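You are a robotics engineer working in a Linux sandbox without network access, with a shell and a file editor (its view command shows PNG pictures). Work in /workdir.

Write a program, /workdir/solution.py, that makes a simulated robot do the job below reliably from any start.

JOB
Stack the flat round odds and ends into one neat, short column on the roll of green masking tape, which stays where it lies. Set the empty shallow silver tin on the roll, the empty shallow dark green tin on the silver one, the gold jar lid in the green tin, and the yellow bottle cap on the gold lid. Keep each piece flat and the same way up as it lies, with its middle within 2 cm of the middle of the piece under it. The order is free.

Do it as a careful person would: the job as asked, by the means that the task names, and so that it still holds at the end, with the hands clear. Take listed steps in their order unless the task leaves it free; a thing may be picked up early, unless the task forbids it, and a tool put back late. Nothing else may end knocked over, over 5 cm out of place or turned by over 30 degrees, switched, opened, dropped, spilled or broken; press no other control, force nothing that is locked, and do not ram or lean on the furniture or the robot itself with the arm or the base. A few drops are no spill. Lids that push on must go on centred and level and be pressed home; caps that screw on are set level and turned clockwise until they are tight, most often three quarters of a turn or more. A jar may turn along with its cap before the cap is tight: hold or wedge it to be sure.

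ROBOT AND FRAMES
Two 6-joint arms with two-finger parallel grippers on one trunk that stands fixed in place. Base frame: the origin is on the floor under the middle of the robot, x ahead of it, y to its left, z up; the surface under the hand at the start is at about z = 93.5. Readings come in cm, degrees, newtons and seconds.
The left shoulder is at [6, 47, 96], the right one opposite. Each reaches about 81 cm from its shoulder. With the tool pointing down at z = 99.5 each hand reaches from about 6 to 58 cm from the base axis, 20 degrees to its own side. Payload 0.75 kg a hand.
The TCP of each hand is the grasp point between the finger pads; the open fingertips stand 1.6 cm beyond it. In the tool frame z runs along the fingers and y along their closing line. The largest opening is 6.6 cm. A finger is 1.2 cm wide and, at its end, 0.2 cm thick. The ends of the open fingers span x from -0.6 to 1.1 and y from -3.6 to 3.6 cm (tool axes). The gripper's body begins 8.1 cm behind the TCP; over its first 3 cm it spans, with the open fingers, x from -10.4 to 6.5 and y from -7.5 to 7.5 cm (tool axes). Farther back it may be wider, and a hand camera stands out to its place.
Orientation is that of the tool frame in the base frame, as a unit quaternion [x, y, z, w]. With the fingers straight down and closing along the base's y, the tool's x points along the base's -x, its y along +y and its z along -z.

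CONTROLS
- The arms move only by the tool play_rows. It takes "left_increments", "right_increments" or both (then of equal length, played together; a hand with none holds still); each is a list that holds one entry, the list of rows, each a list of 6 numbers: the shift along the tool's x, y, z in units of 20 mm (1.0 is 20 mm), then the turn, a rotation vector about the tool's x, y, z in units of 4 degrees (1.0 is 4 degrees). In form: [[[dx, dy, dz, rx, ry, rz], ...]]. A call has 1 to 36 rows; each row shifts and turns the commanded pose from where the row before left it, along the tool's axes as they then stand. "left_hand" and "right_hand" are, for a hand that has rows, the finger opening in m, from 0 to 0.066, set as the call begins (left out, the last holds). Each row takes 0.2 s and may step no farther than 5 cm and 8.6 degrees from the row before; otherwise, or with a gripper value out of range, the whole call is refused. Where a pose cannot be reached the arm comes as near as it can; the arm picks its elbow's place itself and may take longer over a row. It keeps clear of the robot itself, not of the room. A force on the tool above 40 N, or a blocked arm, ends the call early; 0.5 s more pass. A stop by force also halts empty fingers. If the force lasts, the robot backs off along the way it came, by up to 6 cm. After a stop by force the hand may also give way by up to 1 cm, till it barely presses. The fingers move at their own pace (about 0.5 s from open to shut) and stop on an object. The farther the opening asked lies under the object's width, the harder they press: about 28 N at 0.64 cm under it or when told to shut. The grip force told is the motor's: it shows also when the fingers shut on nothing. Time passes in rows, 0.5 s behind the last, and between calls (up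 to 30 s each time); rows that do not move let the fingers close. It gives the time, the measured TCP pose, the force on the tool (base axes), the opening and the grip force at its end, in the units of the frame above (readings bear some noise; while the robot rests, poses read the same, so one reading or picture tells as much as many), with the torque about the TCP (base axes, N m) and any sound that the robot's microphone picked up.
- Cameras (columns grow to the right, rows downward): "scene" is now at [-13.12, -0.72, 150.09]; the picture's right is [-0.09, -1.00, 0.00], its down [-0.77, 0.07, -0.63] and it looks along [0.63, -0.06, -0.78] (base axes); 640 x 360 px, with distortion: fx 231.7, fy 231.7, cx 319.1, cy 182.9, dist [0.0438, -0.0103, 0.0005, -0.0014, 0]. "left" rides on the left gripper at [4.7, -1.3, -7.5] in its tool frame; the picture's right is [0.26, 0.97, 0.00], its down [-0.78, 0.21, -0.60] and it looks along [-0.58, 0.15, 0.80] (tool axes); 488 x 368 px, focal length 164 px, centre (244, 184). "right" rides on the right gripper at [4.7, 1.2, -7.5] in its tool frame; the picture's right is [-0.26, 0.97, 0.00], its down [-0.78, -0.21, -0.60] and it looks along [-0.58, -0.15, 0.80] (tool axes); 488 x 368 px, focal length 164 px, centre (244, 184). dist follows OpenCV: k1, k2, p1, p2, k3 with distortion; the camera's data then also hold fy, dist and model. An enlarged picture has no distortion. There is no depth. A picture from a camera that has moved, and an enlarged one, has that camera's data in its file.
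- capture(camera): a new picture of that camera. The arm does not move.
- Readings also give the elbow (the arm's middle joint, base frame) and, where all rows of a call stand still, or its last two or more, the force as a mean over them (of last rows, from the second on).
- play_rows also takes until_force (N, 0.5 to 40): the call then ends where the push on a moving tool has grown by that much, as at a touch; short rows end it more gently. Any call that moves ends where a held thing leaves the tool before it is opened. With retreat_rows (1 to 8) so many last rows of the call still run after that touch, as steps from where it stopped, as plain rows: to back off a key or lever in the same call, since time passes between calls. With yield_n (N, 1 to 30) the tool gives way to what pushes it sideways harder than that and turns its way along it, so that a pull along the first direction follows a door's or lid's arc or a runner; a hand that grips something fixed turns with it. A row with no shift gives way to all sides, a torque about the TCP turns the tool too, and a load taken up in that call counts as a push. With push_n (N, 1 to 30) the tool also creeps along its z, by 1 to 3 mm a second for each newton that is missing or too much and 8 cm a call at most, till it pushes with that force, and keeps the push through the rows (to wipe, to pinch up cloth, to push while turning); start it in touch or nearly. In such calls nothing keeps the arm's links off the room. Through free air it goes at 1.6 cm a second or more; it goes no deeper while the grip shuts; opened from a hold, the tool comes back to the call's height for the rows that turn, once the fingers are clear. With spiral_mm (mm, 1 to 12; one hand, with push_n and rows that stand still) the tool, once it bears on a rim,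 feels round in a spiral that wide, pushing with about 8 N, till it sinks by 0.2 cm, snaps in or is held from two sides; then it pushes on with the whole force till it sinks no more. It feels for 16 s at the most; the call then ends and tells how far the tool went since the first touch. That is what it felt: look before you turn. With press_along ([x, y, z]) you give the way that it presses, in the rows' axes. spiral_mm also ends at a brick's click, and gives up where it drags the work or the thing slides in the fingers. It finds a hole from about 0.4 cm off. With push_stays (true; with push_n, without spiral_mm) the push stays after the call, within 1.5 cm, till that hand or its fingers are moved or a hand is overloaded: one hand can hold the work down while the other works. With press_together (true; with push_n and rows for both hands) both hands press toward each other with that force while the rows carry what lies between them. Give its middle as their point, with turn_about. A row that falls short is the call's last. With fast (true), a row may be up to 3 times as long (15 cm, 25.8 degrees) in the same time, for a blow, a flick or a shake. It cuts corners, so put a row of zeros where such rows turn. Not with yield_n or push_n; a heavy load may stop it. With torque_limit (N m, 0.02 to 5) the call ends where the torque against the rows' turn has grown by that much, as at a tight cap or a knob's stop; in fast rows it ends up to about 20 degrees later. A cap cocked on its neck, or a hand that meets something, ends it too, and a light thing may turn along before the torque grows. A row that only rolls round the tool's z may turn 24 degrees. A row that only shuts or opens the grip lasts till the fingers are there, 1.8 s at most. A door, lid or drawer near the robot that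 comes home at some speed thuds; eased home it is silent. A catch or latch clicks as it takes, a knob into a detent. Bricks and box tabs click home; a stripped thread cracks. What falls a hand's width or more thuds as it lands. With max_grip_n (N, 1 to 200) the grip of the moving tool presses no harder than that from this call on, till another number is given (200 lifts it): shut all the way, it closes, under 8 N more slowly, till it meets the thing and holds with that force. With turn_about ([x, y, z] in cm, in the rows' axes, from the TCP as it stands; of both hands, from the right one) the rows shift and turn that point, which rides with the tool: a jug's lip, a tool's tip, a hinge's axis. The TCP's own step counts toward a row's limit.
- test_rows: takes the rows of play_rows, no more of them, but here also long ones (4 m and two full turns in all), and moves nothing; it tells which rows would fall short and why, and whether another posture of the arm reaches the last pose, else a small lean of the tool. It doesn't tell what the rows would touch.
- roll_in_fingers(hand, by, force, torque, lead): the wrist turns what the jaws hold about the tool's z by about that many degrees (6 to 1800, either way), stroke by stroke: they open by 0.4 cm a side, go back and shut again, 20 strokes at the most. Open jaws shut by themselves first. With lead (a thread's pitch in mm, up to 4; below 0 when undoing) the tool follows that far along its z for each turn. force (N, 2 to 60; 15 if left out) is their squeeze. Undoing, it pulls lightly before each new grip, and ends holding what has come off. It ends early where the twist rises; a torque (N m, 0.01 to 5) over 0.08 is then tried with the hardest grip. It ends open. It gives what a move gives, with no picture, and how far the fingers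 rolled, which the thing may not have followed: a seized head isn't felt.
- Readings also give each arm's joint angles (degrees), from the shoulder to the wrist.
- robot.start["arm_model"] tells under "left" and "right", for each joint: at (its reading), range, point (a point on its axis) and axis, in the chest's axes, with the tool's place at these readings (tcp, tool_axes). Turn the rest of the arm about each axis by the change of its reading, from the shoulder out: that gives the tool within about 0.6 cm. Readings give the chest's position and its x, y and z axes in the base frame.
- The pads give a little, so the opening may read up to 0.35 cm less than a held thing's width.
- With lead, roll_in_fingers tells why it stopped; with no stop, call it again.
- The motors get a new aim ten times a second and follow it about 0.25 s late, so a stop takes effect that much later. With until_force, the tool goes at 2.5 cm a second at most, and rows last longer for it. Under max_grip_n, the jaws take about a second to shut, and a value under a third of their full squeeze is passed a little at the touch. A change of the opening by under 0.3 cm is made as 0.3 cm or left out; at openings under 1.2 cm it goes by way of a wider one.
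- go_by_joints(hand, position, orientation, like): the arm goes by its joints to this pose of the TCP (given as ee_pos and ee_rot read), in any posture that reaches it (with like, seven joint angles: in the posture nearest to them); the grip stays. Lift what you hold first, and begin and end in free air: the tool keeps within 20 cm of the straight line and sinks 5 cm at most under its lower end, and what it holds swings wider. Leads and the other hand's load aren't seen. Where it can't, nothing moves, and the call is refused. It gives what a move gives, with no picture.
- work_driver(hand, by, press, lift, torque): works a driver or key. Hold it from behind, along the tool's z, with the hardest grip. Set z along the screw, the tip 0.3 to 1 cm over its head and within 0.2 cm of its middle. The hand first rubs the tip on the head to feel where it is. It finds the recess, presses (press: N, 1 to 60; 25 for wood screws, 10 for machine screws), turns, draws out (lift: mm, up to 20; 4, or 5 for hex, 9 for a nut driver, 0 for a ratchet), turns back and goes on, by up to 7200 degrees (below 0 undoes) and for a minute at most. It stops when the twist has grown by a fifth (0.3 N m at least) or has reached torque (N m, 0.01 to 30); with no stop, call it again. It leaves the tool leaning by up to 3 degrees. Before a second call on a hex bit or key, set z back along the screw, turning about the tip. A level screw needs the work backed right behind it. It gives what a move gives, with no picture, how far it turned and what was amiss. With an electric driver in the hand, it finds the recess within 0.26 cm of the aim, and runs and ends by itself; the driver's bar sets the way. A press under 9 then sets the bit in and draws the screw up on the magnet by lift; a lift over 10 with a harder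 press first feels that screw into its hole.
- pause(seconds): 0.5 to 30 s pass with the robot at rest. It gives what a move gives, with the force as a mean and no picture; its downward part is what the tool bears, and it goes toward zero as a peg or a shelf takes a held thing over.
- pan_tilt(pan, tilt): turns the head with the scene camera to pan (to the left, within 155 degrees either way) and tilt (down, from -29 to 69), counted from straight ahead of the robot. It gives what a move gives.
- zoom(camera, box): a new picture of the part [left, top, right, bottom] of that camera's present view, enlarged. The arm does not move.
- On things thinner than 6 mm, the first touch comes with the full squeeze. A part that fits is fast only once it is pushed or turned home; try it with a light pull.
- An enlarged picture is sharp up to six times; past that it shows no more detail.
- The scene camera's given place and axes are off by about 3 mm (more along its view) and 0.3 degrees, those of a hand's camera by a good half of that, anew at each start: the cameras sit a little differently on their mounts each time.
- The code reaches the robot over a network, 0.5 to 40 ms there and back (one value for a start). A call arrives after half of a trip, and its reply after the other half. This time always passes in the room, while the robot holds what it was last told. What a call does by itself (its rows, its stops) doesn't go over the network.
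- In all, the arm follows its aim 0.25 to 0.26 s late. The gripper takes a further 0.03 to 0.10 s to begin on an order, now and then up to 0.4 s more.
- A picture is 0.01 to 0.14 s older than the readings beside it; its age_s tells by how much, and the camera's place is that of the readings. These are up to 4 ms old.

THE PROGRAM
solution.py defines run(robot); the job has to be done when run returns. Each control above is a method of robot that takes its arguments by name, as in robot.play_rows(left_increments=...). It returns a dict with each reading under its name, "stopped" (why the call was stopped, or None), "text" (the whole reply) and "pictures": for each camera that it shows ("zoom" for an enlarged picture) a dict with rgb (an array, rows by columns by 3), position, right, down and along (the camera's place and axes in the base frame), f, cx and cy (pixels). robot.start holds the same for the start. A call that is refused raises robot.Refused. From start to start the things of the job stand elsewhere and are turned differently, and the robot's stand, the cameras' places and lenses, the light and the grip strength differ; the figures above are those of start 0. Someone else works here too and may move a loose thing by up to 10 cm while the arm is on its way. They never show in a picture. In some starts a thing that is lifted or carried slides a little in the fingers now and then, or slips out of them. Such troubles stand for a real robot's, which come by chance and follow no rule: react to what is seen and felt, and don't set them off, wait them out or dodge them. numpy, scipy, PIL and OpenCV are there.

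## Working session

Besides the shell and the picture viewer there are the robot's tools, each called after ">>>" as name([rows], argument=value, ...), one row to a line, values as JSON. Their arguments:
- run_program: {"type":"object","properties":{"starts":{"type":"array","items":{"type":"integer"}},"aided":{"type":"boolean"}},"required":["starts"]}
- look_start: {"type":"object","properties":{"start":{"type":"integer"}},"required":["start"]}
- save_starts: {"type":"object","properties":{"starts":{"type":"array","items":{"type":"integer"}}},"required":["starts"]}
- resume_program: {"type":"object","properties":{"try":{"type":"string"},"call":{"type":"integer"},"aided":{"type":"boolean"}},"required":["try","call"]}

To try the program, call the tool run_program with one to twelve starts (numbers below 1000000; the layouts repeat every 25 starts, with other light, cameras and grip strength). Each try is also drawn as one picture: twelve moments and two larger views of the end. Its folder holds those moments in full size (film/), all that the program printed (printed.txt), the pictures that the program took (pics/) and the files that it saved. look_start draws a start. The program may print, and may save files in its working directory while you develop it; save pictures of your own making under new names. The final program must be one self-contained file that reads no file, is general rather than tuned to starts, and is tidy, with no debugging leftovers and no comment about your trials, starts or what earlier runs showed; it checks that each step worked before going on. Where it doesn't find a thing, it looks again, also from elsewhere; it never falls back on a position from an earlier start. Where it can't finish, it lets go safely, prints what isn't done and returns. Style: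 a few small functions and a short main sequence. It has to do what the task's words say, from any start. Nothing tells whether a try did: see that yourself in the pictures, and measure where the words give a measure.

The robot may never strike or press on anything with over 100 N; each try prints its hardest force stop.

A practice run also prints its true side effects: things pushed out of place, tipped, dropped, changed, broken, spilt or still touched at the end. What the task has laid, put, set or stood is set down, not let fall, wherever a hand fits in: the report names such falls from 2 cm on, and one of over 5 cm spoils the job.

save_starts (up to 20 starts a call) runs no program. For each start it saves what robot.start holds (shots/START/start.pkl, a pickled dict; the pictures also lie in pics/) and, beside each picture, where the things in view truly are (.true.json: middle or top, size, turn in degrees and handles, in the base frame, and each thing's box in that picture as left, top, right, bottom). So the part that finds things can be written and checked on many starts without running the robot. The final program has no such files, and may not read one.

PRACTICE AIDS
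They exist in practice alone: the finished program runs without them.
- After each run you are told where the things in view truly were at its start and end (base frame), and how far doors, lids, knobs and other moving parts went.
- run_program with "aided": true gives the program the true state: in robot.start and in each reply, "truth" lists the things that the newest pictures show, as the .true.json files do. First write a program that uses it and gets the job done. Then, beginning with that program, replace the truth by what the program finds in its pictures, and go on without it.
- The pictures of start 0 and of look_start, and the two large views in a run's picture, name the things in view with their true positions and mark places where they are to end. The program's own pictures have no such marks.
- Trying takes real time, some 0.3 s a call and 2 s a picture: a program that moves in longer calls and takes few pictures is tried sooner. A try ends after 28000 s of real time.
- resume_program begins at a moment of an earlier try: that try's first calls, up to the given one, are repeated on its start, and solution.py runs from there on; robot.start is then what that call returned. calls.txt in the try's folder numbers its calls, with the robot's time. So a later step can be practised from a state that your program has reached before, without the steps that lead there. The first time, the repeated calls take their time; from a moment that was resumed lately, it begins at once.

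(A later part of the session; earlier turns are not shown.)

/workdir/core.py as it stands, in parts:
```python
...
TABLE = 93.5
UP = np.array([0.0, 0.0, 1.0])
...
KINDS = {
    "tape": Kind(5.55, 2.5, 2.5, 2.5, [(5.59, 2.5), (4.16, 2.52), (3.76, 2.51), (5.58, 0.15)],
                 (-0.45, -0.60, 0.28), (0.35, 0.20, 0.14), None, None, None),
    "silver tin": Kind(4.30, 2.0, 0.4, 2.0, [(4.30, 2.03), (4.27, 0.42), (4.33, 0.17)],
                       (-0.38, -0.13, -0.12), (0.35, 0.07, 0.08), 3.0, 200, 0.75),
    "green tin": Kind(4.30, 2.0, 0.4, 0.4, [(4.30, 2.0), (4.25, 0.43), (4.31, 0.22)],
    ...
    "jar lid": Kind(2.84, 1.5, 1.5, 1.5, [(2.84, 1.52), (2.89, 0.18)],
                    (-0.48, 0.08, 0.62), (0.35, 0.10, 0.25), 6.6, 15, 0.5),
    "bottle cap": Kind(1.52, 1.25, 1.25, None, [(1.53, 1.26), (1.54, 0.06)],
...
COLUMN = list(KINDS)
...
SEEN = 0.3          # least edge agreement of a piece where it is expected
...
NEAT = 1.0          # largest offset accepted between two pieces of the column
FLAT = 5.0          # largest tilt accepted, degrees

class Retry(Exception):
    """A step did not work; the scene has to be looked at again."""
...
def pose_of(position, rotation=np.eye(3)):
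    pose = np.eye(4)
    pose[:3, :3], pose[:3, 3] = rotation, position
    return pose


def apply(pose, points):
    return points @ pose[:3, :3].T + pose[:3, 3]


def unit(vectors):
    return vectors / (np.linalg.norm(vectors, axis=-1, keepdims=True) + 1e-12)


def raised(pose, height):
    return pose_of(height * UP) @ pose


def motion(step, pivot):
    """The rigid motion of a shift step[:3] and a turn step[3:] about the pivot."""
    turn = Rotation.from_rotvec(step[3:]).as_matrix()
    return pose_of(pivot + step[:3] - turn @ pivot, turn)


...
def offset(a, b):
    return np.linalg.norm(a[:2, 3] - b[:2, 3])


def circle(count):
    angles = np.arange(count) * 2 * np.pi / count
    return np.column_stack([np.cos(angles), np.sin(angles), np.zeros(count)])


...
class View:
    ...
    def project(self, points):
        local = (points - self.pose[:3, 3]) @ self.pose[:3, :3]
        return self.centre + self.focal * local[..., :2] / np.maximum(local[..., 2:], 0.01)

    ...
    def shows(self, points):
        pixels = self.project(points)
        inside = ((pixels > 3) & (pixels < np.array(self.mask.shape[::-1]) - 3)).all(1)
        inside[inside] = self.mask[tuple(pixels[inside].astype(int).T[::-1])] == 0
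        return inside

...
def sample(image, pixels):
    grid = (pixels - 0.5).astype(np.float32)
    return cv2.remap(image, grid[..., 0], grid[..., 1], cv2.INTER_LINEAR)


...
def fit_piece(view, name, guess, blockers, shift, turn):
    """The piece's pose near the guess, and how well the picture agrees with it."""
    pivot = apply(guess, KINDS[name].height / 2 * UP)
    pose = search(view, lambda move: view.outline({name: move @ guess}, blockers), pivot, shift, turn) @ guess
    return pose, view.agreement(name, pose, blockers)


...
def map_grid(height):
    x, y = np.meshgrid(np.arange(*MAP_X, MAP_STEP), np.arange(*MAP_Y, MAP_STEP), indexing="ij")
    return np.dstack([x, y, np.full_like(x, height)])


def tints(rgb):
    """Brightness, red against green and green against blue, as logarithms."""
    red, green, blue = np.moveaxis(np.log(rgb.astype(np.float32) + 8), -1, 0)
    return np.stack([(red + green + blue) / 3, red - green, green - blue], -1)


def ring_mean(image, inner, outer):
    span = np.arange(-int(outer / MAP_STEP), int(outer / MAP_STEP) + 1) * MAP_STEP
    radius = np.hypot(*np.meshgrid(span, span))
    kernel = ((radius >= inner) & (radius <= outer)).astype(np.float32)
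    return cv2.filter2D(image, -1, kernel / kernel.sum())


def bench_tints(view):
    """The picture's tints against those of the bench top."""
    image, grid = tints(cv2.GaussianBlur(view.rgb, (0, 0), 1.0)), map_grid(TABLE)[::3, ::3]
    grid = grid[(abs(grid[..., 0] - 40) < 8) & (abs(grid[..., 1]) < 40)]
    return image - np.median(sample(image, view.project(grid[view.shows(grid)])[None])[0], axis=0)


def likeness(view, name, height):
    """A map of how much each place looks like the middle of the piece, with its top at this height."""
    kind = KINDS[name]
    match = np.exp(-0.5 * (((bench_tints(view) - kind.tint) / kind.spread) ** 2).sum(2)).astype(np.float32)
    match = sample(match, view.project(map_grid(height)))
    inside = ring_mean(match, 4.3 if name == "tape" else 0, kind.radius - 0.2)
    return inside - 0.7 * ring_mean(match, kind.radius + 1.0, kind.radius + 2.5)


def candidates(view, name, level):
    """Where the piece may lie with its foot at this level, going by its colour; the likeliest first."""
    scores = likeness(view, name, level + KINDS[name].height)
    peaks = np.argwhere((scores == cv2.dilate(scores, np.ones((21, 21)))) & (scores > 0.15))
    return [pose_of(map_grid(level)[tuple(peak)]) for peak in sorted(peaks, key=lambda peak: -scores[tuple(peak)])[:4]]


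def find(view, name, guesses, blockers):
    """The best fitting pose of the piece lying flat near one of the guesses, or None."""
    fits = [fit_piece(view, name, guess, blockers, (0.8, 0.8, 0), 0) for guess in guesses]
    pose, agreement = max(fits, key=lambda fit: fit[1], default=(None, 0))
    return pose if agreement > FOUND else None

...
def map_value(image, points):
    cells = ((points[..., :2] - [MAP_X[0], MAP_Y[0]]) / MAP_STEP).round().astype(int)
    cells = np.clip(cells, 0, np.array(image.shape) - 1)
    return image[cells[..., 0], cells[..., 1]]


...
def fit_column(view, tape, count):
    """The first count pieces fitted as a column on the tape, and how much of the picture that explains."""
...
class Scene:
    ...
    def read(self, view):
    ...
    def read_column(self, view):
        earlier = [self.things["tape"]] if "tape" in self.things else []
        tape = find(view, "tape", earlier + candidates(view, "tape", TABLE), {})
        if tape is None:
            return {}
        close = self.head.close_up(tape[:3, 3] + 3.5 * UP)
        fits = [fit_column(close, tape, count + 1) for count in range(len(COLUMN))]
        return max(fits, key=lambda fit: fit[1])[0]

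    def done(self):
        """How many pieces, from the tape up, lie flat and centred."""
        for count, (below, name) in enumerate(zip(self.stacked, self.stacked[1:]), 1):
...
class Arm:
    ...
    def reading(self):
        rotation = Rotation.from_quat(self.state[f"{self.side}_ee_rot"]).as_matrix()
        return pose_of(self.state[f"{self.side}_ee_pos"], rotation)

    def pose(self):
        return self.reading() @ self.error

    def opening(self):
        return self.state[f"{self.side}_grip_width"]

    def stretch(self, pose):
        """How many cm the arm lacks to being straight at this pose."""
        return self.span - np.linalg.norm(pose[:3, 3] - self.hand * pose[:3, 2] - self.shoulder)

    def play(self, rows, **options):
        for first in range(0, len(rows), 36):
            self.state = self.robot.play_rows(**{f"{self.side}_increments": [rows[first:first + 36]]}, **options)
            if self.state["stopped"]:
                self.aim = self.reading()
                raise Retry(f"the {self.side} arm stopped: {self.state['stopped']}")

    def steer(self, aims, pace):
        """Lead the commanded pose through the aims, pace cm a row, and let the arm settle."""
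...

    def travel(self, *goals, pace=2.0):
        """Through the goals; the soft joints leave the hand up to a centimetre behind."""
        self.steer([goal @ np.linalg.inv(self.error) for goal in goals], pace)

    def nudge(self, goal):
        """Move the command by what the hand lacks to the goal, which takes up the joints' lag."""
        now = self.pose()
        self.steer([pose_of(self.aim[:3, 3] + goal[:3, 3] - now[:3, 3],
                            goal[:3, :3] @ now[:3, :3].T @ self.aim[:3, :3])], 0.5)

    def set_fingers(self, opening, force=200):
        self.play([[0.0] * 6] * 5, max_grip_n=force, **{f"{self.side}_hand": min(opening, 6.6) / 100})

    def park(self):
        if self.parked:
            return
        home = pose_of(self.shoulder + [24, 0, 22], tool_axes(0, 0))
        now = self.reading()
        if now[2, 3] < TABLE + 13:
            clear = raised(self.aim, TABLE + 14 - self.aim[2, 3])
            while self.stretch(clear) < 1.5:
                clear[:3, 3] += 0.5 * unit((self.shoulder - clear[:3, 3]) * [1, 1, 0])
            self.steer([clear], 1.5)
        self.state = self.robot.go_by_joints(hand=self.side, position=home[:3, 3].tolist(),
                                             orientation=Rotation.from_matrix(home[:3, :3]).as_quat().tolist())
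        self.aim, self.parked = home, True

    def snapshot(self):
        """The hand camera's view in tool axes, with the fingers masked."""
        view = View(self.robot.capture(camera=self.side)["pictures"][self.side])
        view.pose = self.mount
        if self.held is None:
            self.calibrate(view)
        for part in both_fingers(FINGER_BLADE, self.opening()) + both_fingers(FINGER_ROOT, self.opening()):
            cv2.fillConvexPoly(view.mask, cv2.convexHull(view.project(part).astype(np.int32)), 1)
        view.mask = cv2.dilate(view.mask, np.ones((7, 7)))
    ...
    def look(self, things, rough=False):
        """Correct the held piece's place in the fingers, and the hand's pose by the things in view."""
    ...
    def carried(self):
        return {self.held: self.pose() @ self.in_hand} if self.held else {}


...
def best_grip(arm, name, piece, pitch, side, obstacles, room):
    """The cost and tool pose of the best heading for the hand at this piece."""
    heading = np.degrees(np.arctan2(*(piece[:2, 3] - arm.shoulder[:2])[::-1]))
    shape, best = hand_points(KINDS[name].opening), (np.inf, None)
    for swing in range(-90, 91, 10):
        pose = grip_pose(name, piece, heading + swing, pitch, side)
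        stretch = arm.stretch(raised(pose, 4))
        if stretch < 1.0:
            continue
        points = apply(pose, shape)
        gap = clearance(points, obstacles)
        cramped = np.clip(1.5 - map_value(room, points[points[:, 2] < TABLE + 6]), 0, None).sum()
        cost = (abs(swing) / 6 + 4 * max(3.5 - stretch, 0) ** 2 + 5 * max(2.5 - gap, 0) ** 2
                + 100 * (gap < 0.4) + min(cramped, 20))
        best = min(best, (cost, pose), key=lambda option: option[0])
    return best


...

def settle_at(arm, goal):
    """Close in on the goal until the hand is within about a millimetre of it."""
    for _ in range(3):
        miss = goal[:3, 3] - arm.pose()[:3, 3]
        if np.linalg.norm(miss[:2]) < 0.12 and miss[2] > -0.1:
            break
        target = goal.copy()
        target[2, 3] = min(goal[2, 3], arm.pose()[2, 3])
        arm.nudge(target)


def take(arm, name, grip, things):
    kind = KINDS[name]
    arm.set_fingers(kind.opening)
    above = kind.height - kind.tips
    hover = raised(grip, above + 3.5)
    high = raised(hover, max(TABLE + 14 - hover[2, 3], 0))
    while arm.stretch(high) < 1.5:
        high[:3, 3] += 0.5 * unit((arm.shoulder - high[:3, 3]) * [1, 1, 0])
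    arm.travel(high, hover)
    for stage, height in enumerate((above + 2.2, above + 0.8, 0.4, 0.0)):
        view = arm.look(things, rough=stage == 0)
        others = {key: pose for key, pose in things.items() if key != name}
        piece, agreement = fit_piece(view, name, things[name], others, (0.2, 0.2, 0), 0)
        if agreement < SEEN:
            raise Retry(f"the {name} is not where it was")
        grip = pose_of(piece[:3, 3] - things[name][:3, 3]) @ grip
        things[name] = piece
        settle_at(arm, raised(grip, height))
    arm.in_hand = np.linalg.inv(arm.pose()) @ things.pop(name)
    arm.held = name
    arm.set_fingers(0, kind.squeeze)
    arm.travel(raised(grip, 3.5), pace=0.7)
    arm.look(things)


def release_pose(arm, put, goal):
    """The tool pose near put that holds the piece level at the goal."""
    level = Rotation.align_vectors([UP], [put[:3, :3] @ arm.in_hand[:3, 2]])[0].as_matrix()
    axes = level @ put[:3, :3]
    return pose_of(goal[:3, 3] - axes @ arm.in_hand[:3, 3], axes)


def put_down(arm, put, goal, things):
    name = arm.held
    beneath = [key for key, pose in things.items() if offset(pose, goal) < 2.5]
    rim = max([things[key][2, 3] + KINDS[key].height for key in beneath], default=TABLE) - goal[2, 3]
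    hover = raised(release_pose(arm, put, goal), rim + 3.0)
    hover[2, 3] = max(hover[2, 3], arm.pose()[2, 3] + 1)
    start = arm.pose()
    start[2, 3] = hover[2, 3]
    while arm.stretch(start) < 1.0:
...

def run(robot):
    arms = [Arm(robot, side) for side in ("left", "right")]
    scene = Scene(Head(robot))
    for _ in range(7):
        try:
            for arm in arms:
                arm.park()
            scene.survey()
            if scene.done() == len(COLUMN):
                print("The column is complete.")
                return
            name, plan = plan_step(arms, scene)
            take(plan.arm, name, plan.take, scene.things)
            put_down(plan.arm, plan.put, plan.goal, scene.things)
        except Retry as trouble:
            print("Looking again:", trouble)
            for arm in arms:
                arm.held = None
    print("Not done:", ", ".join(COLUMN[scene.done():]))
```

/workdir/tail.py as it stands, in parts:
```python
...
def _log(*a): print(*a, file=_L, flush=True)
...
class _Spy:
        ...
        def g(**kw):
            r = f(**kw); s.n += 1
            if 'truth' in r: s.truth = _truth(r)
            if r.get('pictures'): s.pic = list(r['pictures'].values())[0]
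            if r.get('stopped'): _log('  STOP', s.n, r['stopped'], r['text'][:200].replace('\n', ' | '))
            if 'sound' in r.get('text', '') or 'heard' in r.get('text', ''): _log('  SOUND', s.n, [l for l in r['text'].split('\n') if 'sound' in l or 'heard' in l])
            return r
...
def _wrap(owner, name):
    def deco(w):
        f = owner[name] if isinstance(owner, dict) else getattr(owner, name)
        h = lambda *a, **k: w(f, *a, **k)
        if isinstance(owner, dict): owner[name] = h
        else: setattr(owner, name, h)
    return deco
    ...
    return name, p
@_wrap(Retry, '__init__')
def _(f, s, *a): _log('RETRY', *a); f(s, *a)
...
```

```bash
cd /workdir && python3 - <<'EOF'
s = open('core.py').read()

# ---- colour check
a = s.index('def bench_tints'); b = s.index('def candidates')
s = s[:a] + '''def bench_tints(view):
    """The picture's tints against those of the bench top."""
    image, grid = tints(cv2.GaussianBlur(view.rgb, (0, 0), 1.0)), map_grid(TABLE)[::3, ::3]
    grid = grid[(abs(grid[..., 0] - 40) < 8) & (abs(grid[..., 1]) < 40)]
    return image - np.median(sample(image, view.project(grid[view.shows(grid)])[None])[0], axis=0)


def colour_miss(name, tint):
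    return np.linalg.norm((tint - KINDS[name].tint) / KINDS[name].spread, axis=-1).astype(np.float32)


def has_colour(view, name, pose):
    """Whether the piece's deck, lying at this pose, shows this piece's colour and no other's."""
    kind = KINDS[name]
    deck = np.vstack([share * kind.radius * circle(16) for share in (0.2, 0.4, 0.6)]) + kind.deck * UP
    tint = np.median(sample(bench_tints(view), view.project(apply(pose, deck))[None])[0], axis=0)
    return colour_miss(name, tint) < min(4.0, min(colour_miss(key, tint) for key in COLUMN[1:]) + 0.5)


def likeness(view, name, height):
    """A map of how much each place looks like the middle of the piece, with its top at this height."""
    kind = KINDS[name]
    match = sample(np.exp(-0.5 * colour_miss(name, bench_tints(view)) ** 2), view.project(map_grid(height)))
    inside = ring_mean(match, 4.3 if name == "tape" else 0, kind.radius - 0.2)
    return inside - 0.7 * ring_mean(match, kind.radius + 1.0, kind.radius + 2.5)


''' + s[b:]
s = s.replace('''        fits = [fit_column(close, tape, count + 1) for count in range(len(COLUMN))]
        return max(fits, key=lambda fit: fit[1])[0]
''', '''        fits = [fit_column(close, tape, count + 1) for count in range(len(COLUMN))]
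        fits = [(column, score) for (column, score), top in zip(fits, COLUMN)
                if column and (top == "tape" or has_colour(view, top, column[top]))]
        return max(fits, key=lambda fit: fit[1], default=({}, 0))[0]
''')
s = s.replace('(-0.48, 0.08, 0.62), (0.35, 0.10, 0.25), 6.6, 15, 0.5)', '(-0.48, 0.08, 0.62), (0.35, 0.10, 0.25), 6.6, 15, 0.9)')

# ---- arm motion
a = s.index('    def stretch(self, pose):'); b = s.index('    def play(self')
s = s[:a] + '''    def reach(self, pose):
        """From the shoulder to the wrist."""
        return pose[:3, 3] - self.hand * pose[:3, 2] - self.shoulder

    def stretch(self, pose):
        """How many cm the arm lacks to being straight at this pose."""
        return self.span - np.linalg.norm(self.reach(pose))

    def lifts(self, pose):
        """The angles by which the shoulder and the elbow hold the hand up at this pose."""
        bend = np.arccos(min(1 - self.stretch(pose) / self.span, 1))
        return np.degrees([np.arcsin(unit(self.reach(pose))[2]) + bend, -2 * bend])

    def pitched(self, pose, angle, pivot):
        """The pose turned upward in the arm's plane."""
        axis = unit(np.cross(self.reach(pose), UP))
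        return motion(np.concatenate([np.zeros(3), np.radians(angle) * axis]), pivot) @ pose

''' + s[b:]
a = s.index('    def travel(self'); b = s.index('    def set_fingers')
s = s[:a] + '''    def travel(self, *goals, pace=2.0):
        """Through the goals, or up to the shoulder's slack above them; those out of reach are drawn in."""
        aims = [goal @ np.linalg.inv(self.error) for goal in goals]
        for aim in aims:
            while self.stretch(aim) < 1.2:
                aim[:3, 3] -= 0.2 * unit(self.reach(aim) * [1, 1, 0])
        self.steer([self.pitched(aim, SLACK, self.shoulder) for aim in aims], pace)

    def nudge(self, goal):
        """Move the command by what the hand lacks to the goal.

        A shoulder or elbow that is asked to rise sticks in its friction, which lets the hand sink.
        So the tool's pitch gives a little wherever that spares them from rising.
        """
        now = self.pose()
        aim = pose_of(self.aim[:3, 3] + goal[:3, 3] - now[:3, 3], goal[:3, :3] @ now[:3, :3].T @ self.aim[:3, :3])
        options = [(angle, self.pitched(aim, angle, aim[:3, 3])) for angle in np.linspace(-4, 4, 81)]
        costs = [0.05 * abs(angle) + np.clip(self.lifts(option) - self.lifts(self.aim), 0, None) @ [1, 0.3]
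                 for angle, option in options]
        self.steer([options[np.argmin(costs)][1]], 0.5)

    def sink_to(self, goal):
        """Close in on the goal from above until the hand is within a millimetre or two of it."""
        for _ in range(4):
            miss = goal[:3, 3] - self.pose()[:3, 3]
            if np.linalg.norm(miss[:2]) < 0.17 and miss[2] > -0.12:
                break
            self.nudge(raised(goal, -max(miss[2], 0)))

    def cross_to(self, goal, level):
        """Up to the level, across, and on to the goal."""
        now = self.pose()
        self.travel(raised(now, max(level - now[2, 3], 0)), raised(goal, max(level - goal[2, 3], 0)), goal)

''' + s[b:]
s = s.replace('''        now = self.reading()
        if now[2, 3] < TABLE + 13:
            clear = raised(self.aim, TABLE + 14 - self.aim[2, 3])
            while self.stretch(clear) < 1.5:
                clear[:3, 3] += 0.5 * unit((self.shoulder - clear[:3, 3]) * [1, 1, 0])
            self.steer([clear], 1.5)
''', '''        now = self.pose()
        if now[2, 3] < CLEAR - 1:
            self.travel(raised(now, CLEAR - now[2, 3]), pace=1.5)
''')
s = s.replace('''FLAT = 5.0 ''', '''SLACK = 3.2         # how far friction lets a shoulder hang below its command, degrees
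CLEAR = TABLE + 13  # height at which the hand is over everything near the column
FLAT = 5.0 ''')

a = s.index('def settle_at'); b = s.index('def run(robot)')
s = s[:a] + '''def take(arm, name, grip, things):
    kind = KINDS[name]
    arm.set_fingers(kind.opening)
    above = kind.height - kind.tips
    arm.cross_to(raised(grip, above + 2.0), CLEAR)
    for stage, height in enumerate((above + 1.6, above + 0.6, 0.35, 0.0)):
        view = arm.look(things, rough=stage == 0)
        others = {key: pose for key, pose in things.items() if key != name}
        piece, agreement = fit_piece(view, name, things[name], others, (0.2, 0.2, 0), 0)
        if agreement < SEEN:
            raise Retry(f"the {name} is not where it was")
        grip = pose_of(piece[:3, 3] - things[name][:3, 3]) @ grip
        things[name] = piece
        arm.sink_to(raised(grip, height))
    arm.in_hand = np.linalg.inv(arm.pose()) @ things.pop(name)
    arm.held = name
    arm.set_fingers(0, kind.squeeze)
    arm.travel(raised(arm.pose(), 1.5), pace=0.7)
    arm.look(things)


def release_pose(arm, put, goal):
    """The tool pose near put that holds the piece level at the goal."""
    level = Rotation.align_vectors([UP], [put[:3, :3] @ arm.in_hand[:3, 2]])[0].as_matrix()
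    axes = level @ put[:3, :3]
    return pose_of(goal[:3, 3] - axes @ arm.in_hand[:3, 3], axes)


def highest_between(name, start, goal, scene):
    """The highest top that the piece passes over on its way."""
    path, radius = np.linspace(start[:3, 3], goal[:3, 3], 40), KINDS[name].radius
    tops = [pose[2, 3] + KINDS[key].height for key, pose in scene.things.items()
            if np.linalg.norm(path[:, :2] - pose[:2, 3], axis=1).min() < radius + KINDS[key].radius + 2.5]
    cluttered = map_value(scene.room, path[5:-5]).min() < radius - 0.5
    return max(tops + [TABLE + 9 * cluttered])


def put_down(arm, put, goal, scene):
    name, things = arm.held, scene.things
    beneath = [key for key, pose in things.items() if offset(pose, goal) < 2.5]
    rim = max([things[key][2, 3] + KINDS[key].height for key in beneath], default=TABLE) - goal[2, 3]
    hover = raised(release_pose(arm, put, goal), rim + 1.6)
    climb = highest_between(name, arm.carried()[name], goal, scene) - goal[2, 3] - rim
    arm.cross_to(hover, hover[2, 3] + climb)
    for stage, height in enumerate((rim + 1.2, rim + 0.5, 0.35, -0.05)):
        view = arm.look(things, rough=stage == 0)
        blockers = {**things, **arm.carried()}
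        if stage == 0 and beneath and max(view.agreement(key, things[key], blockers) for key in beneath) < SEEN:
            raise Retry("the column is not where it was")
        arm.sink_to(raised(release_pose(arm, put, goal), height))
    things.update(arm.carried())
    arm.set_fingers(arm.opening() + (1.6 if name != "jar lid" else 0.5))
    arm.held = None
    arm.travel(raised(arm.pose(), 2.5), pace=0.7)


''' + s[b:]
s = s.replace('put_down(plan.arm, plan.put, plan.goal, scene.things)', 'put_down(plan.arm, plan.put, plan.goal, scene)')
s = s.replace('stretch = arm.stretch(raised(pose, 4))', 'stretch = arm.stretch(raised(pose, 3))')
open('core.py', 'w').write(s)

t = open('tail.py').read()
t = t.replace("@_wrap(Retry, '__init__')", """@_wrap(Arm, 'travel')
def _(f, arm, *g, **k):
    f(arm, *g, **k); _log(f"  travel#{_S['r'].n} goal {g[-1][:3,3]} err {arm.pose()[:3,3]-g[-1][:3,3]} lag {arm.reading()[:3,3]-arm.aim[:3,3]} stretch {arm.stretch(arm.aim):.1f}")
@_wrap(globals(), 'has_colour')
def _(f, view, name, pose):
    kind = KINDS[name]
    deck = np.vstack([share * kind.radius * circle(16) for share in (0.2, 0.4, 0.6)]) + kind.deck * UP
    tint = np.median(sample(bench_tints(view), view.project(apply(pose, deck))[None])[0], axis=0)
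    r = f(view, name, pose); _log('   colour', name, r, tint, np.array([colour_miss(k, tint) for k in COLUMN[1:]])); return r
@_wrap(Retry, '__init__')""")
open('tail.py', 'w').write(t)
EOF
cat core.py tail.py > solution.py; python3 -c "import solution"
```

```text
(no output)
```

>>> run_program(starts=[6,4], aided=true)

```text
start 6: the program ran to its end; ended at 216 s after 158 calls; force stops 0; side effects: none; picture: runs/009_start6/film.png
truly, at the start (base frame, cm): tin of key leads middle [47.8, 21.6, 94.5], turned -49.0 degrees; masking tape middle [52.0, 0.0, 94.7], turned -90.0 degrees; green tin middle [48.1, -26.5, 94.5], turned -47.0 degrees; lid middle [43.0, 8.0, 94.2], turned -90.0 degrees; lid middle [43.0, -8.0, 94.1], turned -90.0 degrees; polishing rag middle [46.2, 54.5, 93.8], its own corners [[35.1, 63.2, 93.8], [37.8, 43.5, 94.1], [57.3, 46.1, 93.9], [55.0, 65.4, 93.8]], 100% lying open; loose bare key middle [60.5, -17.3, 97.3], turned -90.0 degrees; loose bare key middle [63.8, -17.3, 97.3], turned -90.0 degrees; key cradle middle [63.8, -18.5, 95.1], turned -90.0 degrees; sanding block middle [65.0, 48.0, 95.0], turned -10.0 degrees; loose bare key middle [67.1, -17.3, 97.3], turned -90.0 degrees; safety goggles middle [75.6, 91.0, 99.7], turned -70.0 degrees
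truly, at the end (base frame, cm): tin of key leads middle [52.2, 0.1, 97.0], turned -75.0 degrees; masking tape middle [51.7, -0.1, 94.7], turned -90.0 degrees; green tin middle [51.8, 0.1, 99.0], turned -22.0 degrees; lid middle [51.7, -0.2, 99.1], turned -79.0 degrees; lid middle [52.4, -0.4, 100.5], turned -86.0 degrees; polishing rag middle [46.2, 54.5, 93.8], its own corners [[35.1, 63.2, 93.8], [37.8, 43.5, 94.1], [57.3, 46.1, 93.9], [55.0, 65.4, 93.8]], 100% lying open; sanding block middle [65.0, 48.0, 95.0], turned -10.0 degrees; white keytop middle [70.0, -50.0, 95.6], turned -90.0 degrees; white keytop middle [70.0, -53.5, 95.6], turned -90.0 degrees; white keytop middle [70.0, -57.0, 95.6], turned -90.0 degrees
truly, parts that move: glue pot switch turns from -14 (shut) to 14 (open) degrees: -14 at the start, -14 to -14 on the way, -14 at the end
The column is complete.

start 4: the program ran to its end; ended at 277 s after 204 calls; force stops 0; side effects: none; picture: runs/009_start4/film.png
truly, at the start (base frame, cm): tin of key leads middle [44.5, 18.9, 94.5], turned 81.0 degrees; masking tape middle [42.0, 0.0, 94.7], turned -90.0 degrees; green tin middle [27.1, -18.5, 94.5], turned 85.0 degrees; lid middle [33.0, 8.0, 94.2], turned -90.0 degrees; lid middle [33.0, -8.0, 94.1], turned -90.0 degrees; loose bare key middle [50.5, -17.3, 97.3], turned -90.0 degrees; loose bare key middle [53.8, -17.3, 97.3], turned -90.0 degrees; mixing cup middle [57.0, 11.0, 97.8], turned -90.0 degrees; kitchen scale tare button middle [53.4, 22.5, 95.4], slid to -0.0 (shut 0.0, open 0.2); key cradle middle [53.8, -18.5, 95.1], turned -90.0 degrees; loose bare key middle [57.1, -17.3, 97.3], turned -90.0 degrees; glue pot switch middle [61.4, -6.7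, 98.2], turned to -14.0 degrees (shut -14.0, open 14.0); kitchen scale middle [62.0, 28.0, 94.4], turned -90.0 degrees
truly, at the end (base frame, cm): tin of key leads middle [42.2, 0.2, 97.0], turned 58.0 degrees; masking tape middle [42.0, 0.0, 94.7], turned -90.0 degrees; green tin middle [41.7, 0.4, 99.0], turned 101.0 degrees; lid middle [41.6, 0.2, 99.1], turned -86.0 degrees; lid middle [41.8, 0.3, 100.5], turned -91.0 degrees; polishing rag middle [36.2, 54.5, 93.8], its own corners [[25.1, 63.2, 93.8], [27.8, 43.5, 94.1], [47.3, 46.1, 93.9], [45.0, 65.4, 93.8]], 100% lying open; sanding block middle [55.0, 48.0, 95.0], turned -10.0 degrees; white keytop middle [60.0, -50.0, 95.6], turned -90.0 degrees; white keytop middle [60.0, -53.5, 95.6], turned -90.0 degrees; white keytop middle [60.0, -57.0, 95.6], turned -90.0 degrees; white keytop middle [60.0, -60.5, 95.6], turned -90.0 degrees; white keytop middle [60.0, -64.0, 95.6], turned -90.0 degrees; white keytop middle [60.0, -67.5, 95.6], turned -90.0 degrees; loose bare key middle [50.5, -17.3, 97.3], turned -90.0 degrees; keytop rack middle [59.7, -64.0, 95.0], turned -90.0 degrees; white keytop middle [60.0, -71.0, 95.6], turned -90.0 degrees
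truly, parts that move: kitchen scale tare button slides from 0 (shut) to 2 (open) mm: -0 at the start, -0 to -0 on the way, -0 at the end; glue pot switch turns from -14 (shut) to 14 (open) degrees: -14 at the start, -14 to -14 on the way, -14 at the end
Looking again: the green tin is not where it was
The column is complete.
```

```bash
cd /workdir && cat > short.sh <<'EOF'
#!/bin/bash
# compact view of a dev log
sed -E 's/ m \[[^]]*\] [0-9.]+//; s/ F \[[^]]*\]//; s/\[ +/[/g; s/ +\]/]/g; s/ +/ /g; s/'"'"'//g; s/inhand \[[^]]*\] \[[^]]*\] //' "$1"
EOF
chmod +x short.sh; ./short.sh runs/009_start6/dev.txt | awk '/PLAN jar lid/{f=1} f' | cut -c1-220 | head -64
```

```text
PLAN jar lid left cost 23 take [42.51 9.1 96.14] [-56.2 40.] put [51.84 1.25 101.04] [-44.96 40.] goal [52.25 0.84 98.4]
 fingers#81 [6.6] -> 6.57 0.1 moved [-0.46 0.12 0.12]
 travel#82 goal [42.51 9.1 98.74] err [-0.34 0.2 2.69] lag [-0.16 0.04 -0.24] stretch 16.0
 look#83 E [0.6 -0.11 -0.23] [-1.07 1.11 3.44] {tape: 0.72, silver: 0.3, green: 0.62, lid: 0.69, cap: 0.08} 
 nudge#84 [0.5 -0.11 -3.2] -> err [-0.07 0.01 0.1] [-0.38 0.08 -0.31] lag [-0.23 0.05 -0.15]
 look#85 E [0.63 -0.15 -0.23] [-1.13 1.24 3.74] {tape: 0.72, silver: 0.33, green: 0.61, lid: 0.71} 
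 nudge#86 [0.12 0. -1.08] -> err [0.13 0.09 -0.05] [0.21 -0.2 0.22] lag [-0.1 0.14 -0.2]
 look#87 E [0.62 -0.15 -0.22] [-1.03 1.29 3.99] {tape: 0.65, silver: 0.4, green: 0.61, lid: 0.68} 
 nudge#88 [-0.14 -0.07 -0.81] -> err [0.05 0.06 0.04] [0.26 0.08 0.13] lag [-0.05 0.2 -0.17]
 look#89 E [0.63 -0.18 -0.25] [-0.86 1.54 3.96] {tape: 0.61, silver: 0.41, green: 0.68, lid: 0.64} 
 nudge#90 [-0.01 -0.06 -0.41] -> err [-0.09 -0.05 -0.01] [-0.32 0.24 -0.08] lag [-0.14 0.15 -0.17]
 fingers#91 [0 15] -> 5.68 14.1 moved [0.05 -0.04 -0.02]
 travel#92 goal [42.46 9.03 97.61] err [-0.32 0.18 0.3] lag [-0.18 0.06 -2.66] stretch 17.0
 look#93 E [0.69 -0.15 -0.01] [-0.43 0.43 3.71] {tape: 0.54, silver: 0.42, green: 0.56, lid: 0.64} HELD [42.57 8.6 95.16] tilt 4.0 w 5.68 true ([42.7, 8.1, 96.1], 1)
 travel#94 goal [51.89 1.13 104.16] err [-0.39 0.56 2.71] lag [0.01 0.16 -0.91] stretch 2.2
 look#95 E [0.46 -0.03 -0.16] [-2.13 0.36 3.95] {tape: 0.63, silver: 0.45, green: 0.61, lid: 0.56} HELD [51.98 1.54 104.62] tilt 4.2 w 5.68 true ([52.3, 0.9, 105.3], 2)
 nudge#96 [0.41 -0.56 -3.42] -> err [-0.21 -0.23 0.04] [-0.07 0.14 0.23] lag [-0.2 -0.07 -0.87]
 nudge#97 [0.21 0.23 -0.04] -> err [0.04 0.01 0.01] [0.09 -0.14 -0.2] lag [-0.16 -0.06 -0.86]
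 look#98 E [0.47 0.06 -0.1] [-1.94 1.11 3.57] {tape: 0.76, silver: 0.5, green: 0.54, lid: 0.67} HELD [52.25 0.99 101.19] tilt 2.9 w 5.68 true ([52.6, 0.2, 101.8], 2)
 nudge#99 [-0.12 -0.15 -0.7] -> err [0.23 0.25 0.19] [1.48 1.67 -0.18] lag [0.06 0.18 -0.67]
 nudge#100 [-0.23 -0.25 -0.19] -> err [-0.05 -0.01 -0.1] [1.63 1.77 -0.13] lag [0.01 0.17 -0.77]
 look#101 E [0.48 0.06 -0.08] [-1.98 0.88 3.1] {tape: 0.78, silver: 0.48, green: 0.52, cap: 0.23, lid: 0.58} HELD [52.2 0.87 100.34] tilt 1.5 w 5.68 true ([52.5, 0.1, 101.0], 1)
 nudge#102 [-0. 0.01 -1.6] -> err [0.01 0.04 0.04] [1.42 1.33 0.31] lag [0.02 0.21 -0.72]
 look#103 E [0.52 0.06 -0.13] [-1.77 0.51 3.26] {tape: 0.62, silver: 0.45, green: 0.53, cap: 0.56, lid: 0.74} HELD [52.23 0.9 98.82] tilt 0.5 w 5.68 true ([52.4, 0.2, 99.5], 1)
 nudge#104 [0.02 -0.08 -0.47] -> err [-0. -0.08 0.17] [-0.45 -0.16 0.01] lag [0.02 0.12 -0.56]
 nudge#105 [0. 0.08 -0.17] -> err [-0.03 -0.09 0.13] [-0.22 -0.36 0.23] lag [-0.01 0.03 -0.43]
 nudge#106 [0.03 0.09 -0.13] -> err [-0.06 -0.07 0.12] [-0.31 -0.09 0.03] lag [-0.06 -0.05 -0.32]
 fingers#107 [6.18] -> 6.17 0.0 moved [0.01 0.01 -0.09]
 travel#108 goal [51.93 1.01 103.36] err [-0.18 0.16 0.66] lag [0.19 -0.21 -2.98] stretch 3.0
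 travel#109 goal [51.75 1.18 106.5] err [-0.32 0.32 1.45] lag [0.18 -0.17 -2.17] stretch 1.9
 colour silver tin False [-0.86 0.05 0.46] [7.76 4.82 1.31 2.97]
 colour green tin False [-0.86 0.03 0.44] [7.46 4.65 1.4 2.99]
 colour jar lid True [-0.88 0.11 0.62] [9.98 6. 1.18 2.96]
survey#115 stacked 4 done 4 tape [51.65 0.57 93.5] t0 0.76 silver [51.95 0.81 96.] t0 0.59 green [52.13 0.87 98.] t0 0.58 lid [52.26 0.59 98.4] t1 0.68 cap [42.86 -7.4 93.5] t0 0.74
 truth {silver: ([52.2, 0.1, 97.0], 0), tape: ([51.7, -0.1, 94.7], 0), green: ([52.2, 0.2, 99.0], 0), lid: ([52.2, 0.0, 99.1], 0), cap: ([43.0, -8.0, 94.1], 0)}
PLAN bottle cap left cost 24 take [42.45 -6.99 95.59] [-45.9 40.] put [51.84 1. 101.99] [-45.11 40.] goal [52.26 0.59 99.9]
 fingers#116 [5.5] -> 5.48 0.0 moved [-0.28 0.12 0.04]
 travel#118 goal [42.45 -6.99 98.49] err [-0.05 0.24 2.69] lag [0.08 0.04 -0.95] stretch 4.9
 look#119 E [0.48 -0. -0.2] [-1.2 0.27 3.49] {tape: 0.75, silver: 0.47, green: 0.65, lid: 0.48, cap: 0.64} 
 nudge#120 [0.09 -0.21 -3.18] -> err [-0.05 0.17 0.28] [-0.28 -0.28 0.06] lag [0.04 0.21 -0.68]
 nudge#121 [0.05 -0.17 -0.28] -> err [-0.04 0.13 -0.29] [0.15 -0.18 0.07] lag [0. 0.33 -0.97]
 look#122 E [0.54 -0.01 -0.23] [-1.35 -0.33 3.7] {tape: 0.82, silver: 0.66, green: 0.34, cap: 0.65} 
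 nudge#123 [0.09 -0.18 -0.69] -> err [-0.14 -0.14 -0.05] [-0.62 -0.02 0.13] lag [-0.14 0.19 -1.03]
 nudge#124 [0.14 0.14 0.] -> err [-0.02 -0.12 -0.01] [-0.33 -0.39 -0.41] lag [-0.16 0.07 -1.04]
 look#125 E [0.58 -0.02 -0.27] [-1.06 -0.5 3.81] {tape: 0.79, silver: 0.79, green: 0.01, cap: 0.67} 
 nudge#126 [0.07 0.09 -1.09] -> err [0.08 0.03 0.4] [-0.29 -0.1 0.05] lag [-0.07 0.1 -0.64]
 nudge#127 [-0.08 -0.03 -0.4] -> err [0.07 0.06 -0.15] [-0.05 -0.08 0.11] lag [0. 0.16 -0.8]
 look#128 E [0.58 -0.02 -0.25] [-0.61 -0.87 4.58] {tape: 0.82, silver: 0.45, cap: 0.68} 
 nudge#129 [-0.07 -0.05 -0.18] -> err [0.03 0.09 -0.07] [-0.05 0.01 0.02] lag [0.04 0.26 -0.88]
 fingers#130 [0 12] -> 3.1 10.8 moved [-0.02 -0.16 -0.02]
 travel#131 goal [42.47 -7.06 96.99] err [-0.05 0.26 -0.24] lag [0.04 0.12 -3.91] stretch 4.8
 look#132 E [0.64 0.05 -0.2] [-0.99 -0.83 4.77] {tape: 0.85, silver: 0.66, green: 0.11, cap: 0.7} HELD [42.89 -7.11 94.7] tilt 0.8 w 3.1 true ([43.0, -7.8, 95.4], 1)
 travel#133 goal [51.79 0.95 103.57] err [-0.23 0.16 0.47] lag [0.15 -0.22 -3.17] stretch 2.9
 look#134 E [0.49 0.12 -0.13] [0.29 -0.06 5.77] {tape: 0.76, silver: 0.53, green: 0.58, lid: 0.43, cap: 0.54} HELD [52.13 0.95 102.26] tilt 1.9 w 3.1 true ([52.2, 0.0, 102.8], 1)
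 nudge#135 [0.16 -0.32 -1.05] -> err [-0.09 -0.05 0.82] [-0.2 -0.59 -0.34] lag [0.07 -0.25 -2.34]
 nudge#136 [0.09 0.05 -0.82] -> err [-0.01 0.13 0.26] [-0.2 -0.27 -0.] lag [0.06 -0.12 -2.08]
 nudge#137 [0.01 -0.13 -0.26] -> err [0.04 0.09 0.22] [-0.35 -0.37 -0.06] lag [0.1 -0.03 -1.85]
 nudge#138 [-0.04 -0.09 -0.22] -> err [0.07 0.02 0.14] [-0.46 -0.43 0.16] lag [0.16 -0.01 -1.71]
 look#139 E [0.49 0.09 -0.14] [0.66 -0.11 6.14] {tape: 0.74, silver: 0.54, green: 0.59, lid: 0.41, cap: 0.5} HELD [52.07 0.64 101.41] tilt 1.2 w 3.1 true ([52.5, -0.3, 101.9], 1)
 nudge#140 [0.17 -0.03 -0.92] -> err [-0.1 0.07 0.51] [0.89 0.73 0.03] lag [0.07 0.07 -1.2]
 nudge#141 [0.1 -0.07 -0.51] -> err [-0.06 -0.07 -0.15] [0.52 0.75 0.04] lag [0.01 0. -1.35]
 look#142 E [0.5 0.09 -0.14] [0.97 -0.13 6.38] {tape: 0.71, silver: 0.51, green: 0.54, lid: 0.4, cap: 0.53} HELD [52.11 0.49 100.39] tilt 2.8 w 3.1 true ([52.6, -0.4, 100.8], 2)
 nudge#143 [0.09 0.04 -0.14] -> err [0.17 0.1 -0.] [-0.58 -0.36 0.01] lag [0.18 0.1 -1.35]
 nudge#144 [-0.17 -0.1 0.] -> err [-0.1 -0.02 -0.06] [-0.03 -0.51 0.13] lag [0.08 0.08 -1.41]
```

```bash
cd /workdir && ./short.sh runs/009_start4/dev.txt | grep -E "^PLAN|^survey|truth|RETRY|colour|fingers" | cut -c1-250
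```

```text
 colour silver tin True [-0.26 0.01 -0.02] [2.32 3.19 2.74 2.38]
survey#7 stacked 1 done 1 tape [42.2 -0.22 93.5] t0 0.76 silver [44.65 18.58 93.5] t0 0.66 green [27.16 -18.67 93.5] t0 0.76 lid [33.15 7.8 93.5] t0 0.76 cap [33.14 -8.18 93.5] t0 0.77
 truth {silver: ([44.5, 18.9, 94.5], 0), tape: ([42.0, 0.0, 94.7], 0), green: ([27.1, -18.5, 94.5], 0), lid: ([33.0, 8.0, 94.2], 0), cap: ([33.0, -8.0, 94.1], 0)}
PLAN silver tin left cost 4 take [42.01 15.22 96.03] [-36.33 20.] put [38.35 -2.07 98.53] [-62.52 20.] goal [42.2 -0.22 96.]
 fingers#8 [3.] -> 3.0 0.0 moved [-0.14 0.03 -0.04]
 fingers#18 [0 200] -> 0.33 33.2 moved [-0.01 -0.02 -0.03]
 fingers#34 [1.93] -> 1.91 0.1 moved [-0.26 0.03 -0.42]
 colour silver tin True [-0.4 -0.11 -0.14] [0.36 2.43 3.6 2.94]
survey#42 stacked 2 done 2 tape [42.14 -0.22 93.5] t0 0.77 silver [42.23 -0.1 96.] t1 0.65 green [27.16 -18.65 93.5] t0 0.74 lid [33.16 7.81 93.5] t0 0.77 cap [33.14 -8.2 93.5] t0 0.78
 truth {silver: ([42.1, 0.1, 97.0], 0), tape: ([42.0, 0.0, 94.7], 0), green: ([27.1, -18.5, 94.5], 0), lid: ([33.0, 8.0, 94.2], 0), cap: ([33.0, -8.0, 94.1], 0)}
PLAN green tin right cost 10 take [30.43 -21.41 96.04] [53.26 25.] put [45.46 -2.91 100.54] [52.31 25.] goal [42.23 -0.1 98.]
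 fingers#43 [3.] -> 3.0 0.0 moved [-0.45 -0.05 0.07]
RETRY the green tin is not where it was
 colour silver tin True [-0.4 -0.11 -0.14] [0.32 2.42 3.6 2.94]
survey#52 stacked 2 done 2 tape [42.14 -0.22 93.5] t0 0.78 silver [42.23 -0.1 96.] t1 0.65 green [30.72 -23.66 93.5] t0 0.76 lid [33.15 7.8 93.5] t0 0.77 cap [33.14 -8.18 93.5] t0 0.78
 truth {silver: ([42.1, 0.1, 97.0], 0), tape: ([42.0, 0.0, 94.7], 0), green: ([30.7, -23.5, 94.5], 0), lid: ([33.0, 8.0, 94.2], 0), cap: ([33.0, -8.0, 94.1], 0)}
PLAN green tin right cost 10 take [33.47 -26.93 96.04] [43.35 25.] put [45.46 -2.91 100.54] [52.31 25.] goal [42.23 -0.1 98.]
 fingers#53 [3.] -> 3.0 0.0 moved [0.03 -0.07 0.11]
 fingers#65 [0 200] -> 0.26 32.9 moved [-0. 0. -0.03]
 fingers#82 [1.86] -> 1.88 0.1 moved [-0.07 0.14 -1.06]
 colour silver tin False [-0.7 -0.47 -0.05] [4.99 0.41 6.12 4.72]
 colour green tin True [-0.71 -0.47 -0.05] [5.01 0.41 6.14 4.74]
survey#90 stacked 3 done 2 tape [42.14 -0.22 93.5] t0 0.78 silver [42.18 -0.15 96.] t0 0.61 green [42.21 0.89 98.] t1 0.70 lid [33.17 7.8 93.5] t0 0.76 cap [33.14 -8.18 93.5] t0 0.78
 truth {silver: ([42.1, 0.1, 97.0], 0), tape: ([42.0, 0.0, 94.7], 0), green: ([42.1, 1.1, 99.0], 0), lid: ([33.0, 8.0, 94.2], 0), cap: ([33.0, -8.0, 94.1], 0)}
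PLAN green tin left cost 5 take [38.66 -1.53 100.52] [-51.86 25.78] put [38.64 -2.55 100.54] [-52.5 25.] goal [42.18 -0.15 98.]
 fingers#91 [3.] -> 3.04 0.1 moved [-0.5 0.13 0.15]
 fingers#103 [0 200] -> 0.2 33.2 moved [0.04 0.01 -0.01]
 fingers#120 [1.8] -> 1.78 0.1 moved [-0.14 0.19 -0.4]
 colour silver tin False [-0.71 -0.47 -0.05] [5. 0.39 6.13 4.74]
 colour green tin True [-0.72 -0.47 -0.05] [4.99 0.39 6.12 4.73]
survey#128 stacked 3 done 3 tape [42.16 -0.17 93.5] t0 0.76 silver [42.2 -0. 96.] t0 0.67 green [42.38 0.18 98.] t1 0.69 lid [33.15 7.79 93.5] t0 0.76 cap [33.13 -8.17 93.5] t0 0.77
 truth {silver: ([42.2, 0.2, 97.0], 0), tape: ([42.0, 0.0, 94.7], 0), green: ([42.2, 0.4, 99.0], 0), lid: ([33.0, 8.0, 94.2], 0), cap: ([33.0, -8.0, 94.1], 0)}
PLAN jar lid left cost 5 take [33.01 8. 96.19] [-55.3 25.] put [42.23 0.38 101.09] [-52.15 25.] goal [42.38 0.18 98.4]
 fingers#129 [6.6] -> 6.6 0.1 moved [-0.25 0.05 -0.04]
 fingers#141 [0 15] -> 5.71 13.6 moved [0.01 0.01 -0.03]
 fingers#158 [6.21] -> 6.2 0.0 moved [-0.02 0.08 -0.2]
 colour silver tin False [-0.78 0.09 0.53] [8.77 5.39 0.92 2.68]
 colour green tin False [-0.78 0.08 0.53] [8.77 5.38 0.92 2.68]
 colour jar lid True [-0.79 0.1 0.57] [9.28 5.66 0.94 2.72]
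survey#166 stacked 4 done 4 tape [42.17 -0.17 93.5] t0 0.77 silver [42.21 -0.02 96.] t0 0.63 green [42.3 0.17 98.] t0 0.63 lid [42.26 -0.05 98.4] t1 0.77 cap [33.15 -8.18 93.5] t0 0.78
 truth {silver: ([42.2, 0.2, 97.0], 0), tape: ([42.0, 0.0, 94.7], 0), green: ([42.1, 0.4, 99.0], 0), lid: ([42.1, 0.2, 99.1], 0), cap: ([33.0, -8.0, 94.1], 0)}
PLAN bottle cap right cost 5 take [33. -8.38 95.64] [55.04 25.] put [42.11 -0.25 102.04] [52.32 25.] goal [42.26 -0.05 99.9]
 fingers#167 [5.5] -> 5.48 0.2 moved [-0.61 -0.13 0.18]
 fingers#177 [0 12] -> 3.1 10.0 moved [0.02 0.02 -0.13]
 fingers#196 [4.7] -> 4.69 0.1 moved [0.05 -0.01 -0.03]
 colour silver tin False [-0.8 0.08 0.66] [10.31 6.13 0.93 2.64]
 colour green tin False [-0.8 0.08 0.65] [10.2 6.08 0.92 2.65]
 colour jar lid True [-0.74 0.09 1.02] [14.63 8.4 1.77 2.37]
 colour bottle cap True [-0.11 0.05 1.26] [17.51 10.05 2.81 0.65]
survey#204 stacked 5 done 5 tape [42.15 -0.17 93.5] t0 0.77 silver [42.26 -0.1 96.] t0 0.59 green [41.91 0.22 98.] t0 0.64 lid [41.76 -0.01 98.4] t0 0.71 cap [42.04 0.08 99.9] t1 0.71
 truth {silver: ([42.2, 0.2, 97.0], 0), tape: ([42.0, 0.0, 94.7], 0), green: ([41.7, 0.4, 99.0], 0), lid: ([41.6, 0.2, 99.1], 0), cap: ([41.8, 0.3, 100.5], 0)}
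```

```bash
cd /workdir && ./short.sh runs/009_start4/dev.txt | awk '/fingers#65/{f=1} /survey#90/{f=0} f' | cut -c1-220; echo; ./short.sh runs/009_start4/dev.txt | awk '/fingers#177/{f=1} /survey#204/{f=0} f' | grep -v colour | cut -c1-220 | tail -14
```

```text
 fingers#65 [0 200] -> 0.26 32.9 moved [-0. 0. -0.03]
 travel#66 goal [33.35 -26.88 97.41] err [-0.36 -0.24 0.52] lag [-0.25 -0.17 -1.36] stretch 28.4
 look#67 E [-0.1 0.04 0.11] [1.87 0.11 -2.92] {lid: 0.73, cap: 0.33, green: 0.63} HELD [30.15 -24.11 95.35] tilt 2.7 w 0.26 true ([30.1, -24.0, 96.4], 2)
 travel#68 goal [45.61 -2.69 101.99] err [-0.3 -0.39 2.37] lag [-0. -0.08 -0.93] stretch 3.8
 look#69 E [-0.03 0.19 -0.02] [3.11 -1.23 -2.29] {tape: 0.7, silver: 0.58, lid: 0.55, green: 0.67} HELD [42.01 -0.46 102.04] tilt 2.3 w 0.26 true ([42.0, -0.1, 102.8], 2)
 nudge#70 [0.36 0.48 -2.89] -> err [-0.16 0.07 0.09] [0.1 -0.08 0.26] lag [-0.16 -0.01 -0.84]
 nudge#71 [0.16 -0.07 -0.09] -> err [-0.01 -0.05 -0.07] [-0.3 -0.24 0.04] lag [-0.17 -0.06 -0.91]
 look#72 E [-0.07 0.18 -0.02] [3.2 -1.41 -2.4] {tape: 0.64, silver: 0.65, lid: 0.63, green: 0.7} HELD [42.25 -0.15 99.09] tilt 1.7 w 0.26 true ([42.2, 0.2, 99.9], 1)
 nudge#73 [0.05 0.05 -0.67] -> err [-0.09 0.1 0.14] [0.71 -0.41 -0.08] lag [-0.26 0.04 -0.78]
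 nudge#74 [0.09 -0.1 -0.14] -> err [0.05 0.03 0.03] [0.61 -0.45 -0.1] lag [-0.2 0.07 -0.76]
 look#75 E [-0.03 0.12 0.03] [3.13 -1.3 -2.36] {tape: 0.66, silver: 0.63, lid: 0.56, green: 0.69} HELD [42.34 -0.1 98.48] tilt 0.8 w 0.26 true ([42.3, 0.3, 99.3], 2)
 nudge#76 [-0.08 0.02 -0.14] -> err [0.09 -0.03 0.1] [0.48 -0.6 -0.1] lag [-0.11 0.03 -0.65]
 look#77 E [-0.04 0.12 0.03] [3.13 -1.26 -2.39] {tape: 0.64, silver: 0.66, lid: 0.57, green: 0.69} HELD [42.35 -0.11 98.44] tilt 0.8 w 0.26 true ([42.3, 0.2, 99.2], 2)
 nudge#78 [-0.09 0.03 -0.51] -> err [0.13 -0.02 0.37] [0.61 -0.51 -0.29] lag [0.01 0.02 -0.28]
 nudge#79 [-0.13 0.02 -0.37] -> err [0.04 -0.09 0.35] [0.35 -0.3 -0.01] lag [0.06 -0.07 0.07]
 nudge#80 [-0.04 0.09 -0.35] -> err [0.05 -0.09 0.34] [0.35 -0.3 -0.01] lag [0.11 -0.16 0.41]
 nudge#81 [-0.05 0.09 -0.34] -> err [0.07 -0.06 0.33] [0.33 -0.32 0.1] lag [0.19 -0.21 0.74]
 fingers#82 [1.86] -> 1.88 0.1 moved [-0.07 0.14 -1.06]
 travel#83 goal [45.57 -2.49 102.03] err [-0.2 -0.21 0.14] lag [0.1 0.1 -3.17] stretch 3.0
 travel#84 goal [45.37 -2.7 106.5] err [-0.5 -0.55 1.65] lag [0.11 0.08 -1.63] stretch 1.3
 colour silver tin False [-0.7 -0.47 -0.05] [4.99 0.41 6.12 4.72]
 colour green tin True [-0.71 -0.47 -0.05] [5.01 0.41 6.14 4.74]

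 nudge#185 [-0.34 -0.05 -0.49] -> err [-0.07 0.24 0.21] [0.53 -0.74 0.23] lag [-0.18 0.05 -0.58]
 nudge#186 [0.07 -0.24 -0.21] -> err [0.07 0.09 0.13] [0.53 -0.31 -0.1] lag [-0.11 0.14 -0.46]
 nudge#187 [-0.07 -0.09 -0.13] -> err [-0.02 -0.04 -0.09] [0.07 0.12 -0.13] lag [-0.13 0.1 -0.54]
 look#188 E [-0.15 0.15 0.23] [3.51 -0.27 -0.74] {tape: 0.71, silver: 0.49, green: 0.55, lid: 0.65, cap: 0.78} HELD [42.24 -0.08 100.4] tilt 1.3 w 3.1 true ([42.2, 0.2, 100.9], 3)
 nudge#189 [0.01 0.07 -0.15] -> err [0.14 -0.24 -0.04] [0.24 -0.39 -0.08] lag [0. -0.13 -0.57]
 nudge#190 [-0.14 0.24 0.] -> err [-0. -0.05 0.] [0.49 -0.39 -0.04] lag [-0. -0.18 -0.57]
 look#191 E [-0.18 0.13 0.23] [3.64 -0.12 -0.75] {tape: 0.7, silver: 0.47, green: 0.53, lid: 0.7, cap: 0.79} HELD [42.33 -0.04 100.21] tilt 0.8 w 3.1 true ([42.2, 0.2, 100.8], 3)
 nudge#192 [-0.06 0.01 -0.35] -> err [-0. 0.09 0.17] [0.78 -0.26 0.13] lag [-0. -0.09 -0.4]
 nudge#193 [0. -0.09 -0.17] -> err [-0. 0.09 0.16] [0.61 -0.47 0.17] lag [-0.01 -0. -0.23]
 nudge#194 [0. -0.09 -0.16] -> err [-0.01 -0.01 0.16] [0.26 -0.34 -0.27] lag [-0.02 -0.01 -0.07]
 nudge#195 [0.01 0.01 -0.16] -> err [-0.02 -0. 0.15] [0.22 -0.39 -0.02] lag [-0.04 -0.01 0.08]
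 fingers#196 [4.7] -> 4.69 0.1 moved [0.05 -0.01 -0.03]
 travel#197 goal [42.16 -0.1 104.33] err [-0.05 -0.2 0.07] lag [0.3 0.24 -3.21] stretch 4.2
 travel#198 goal [42.11 -0.3 106.5] err [-0.15 -0.22 0.13] lag [0.27 0.32 -3.13] stretch 3.3
```

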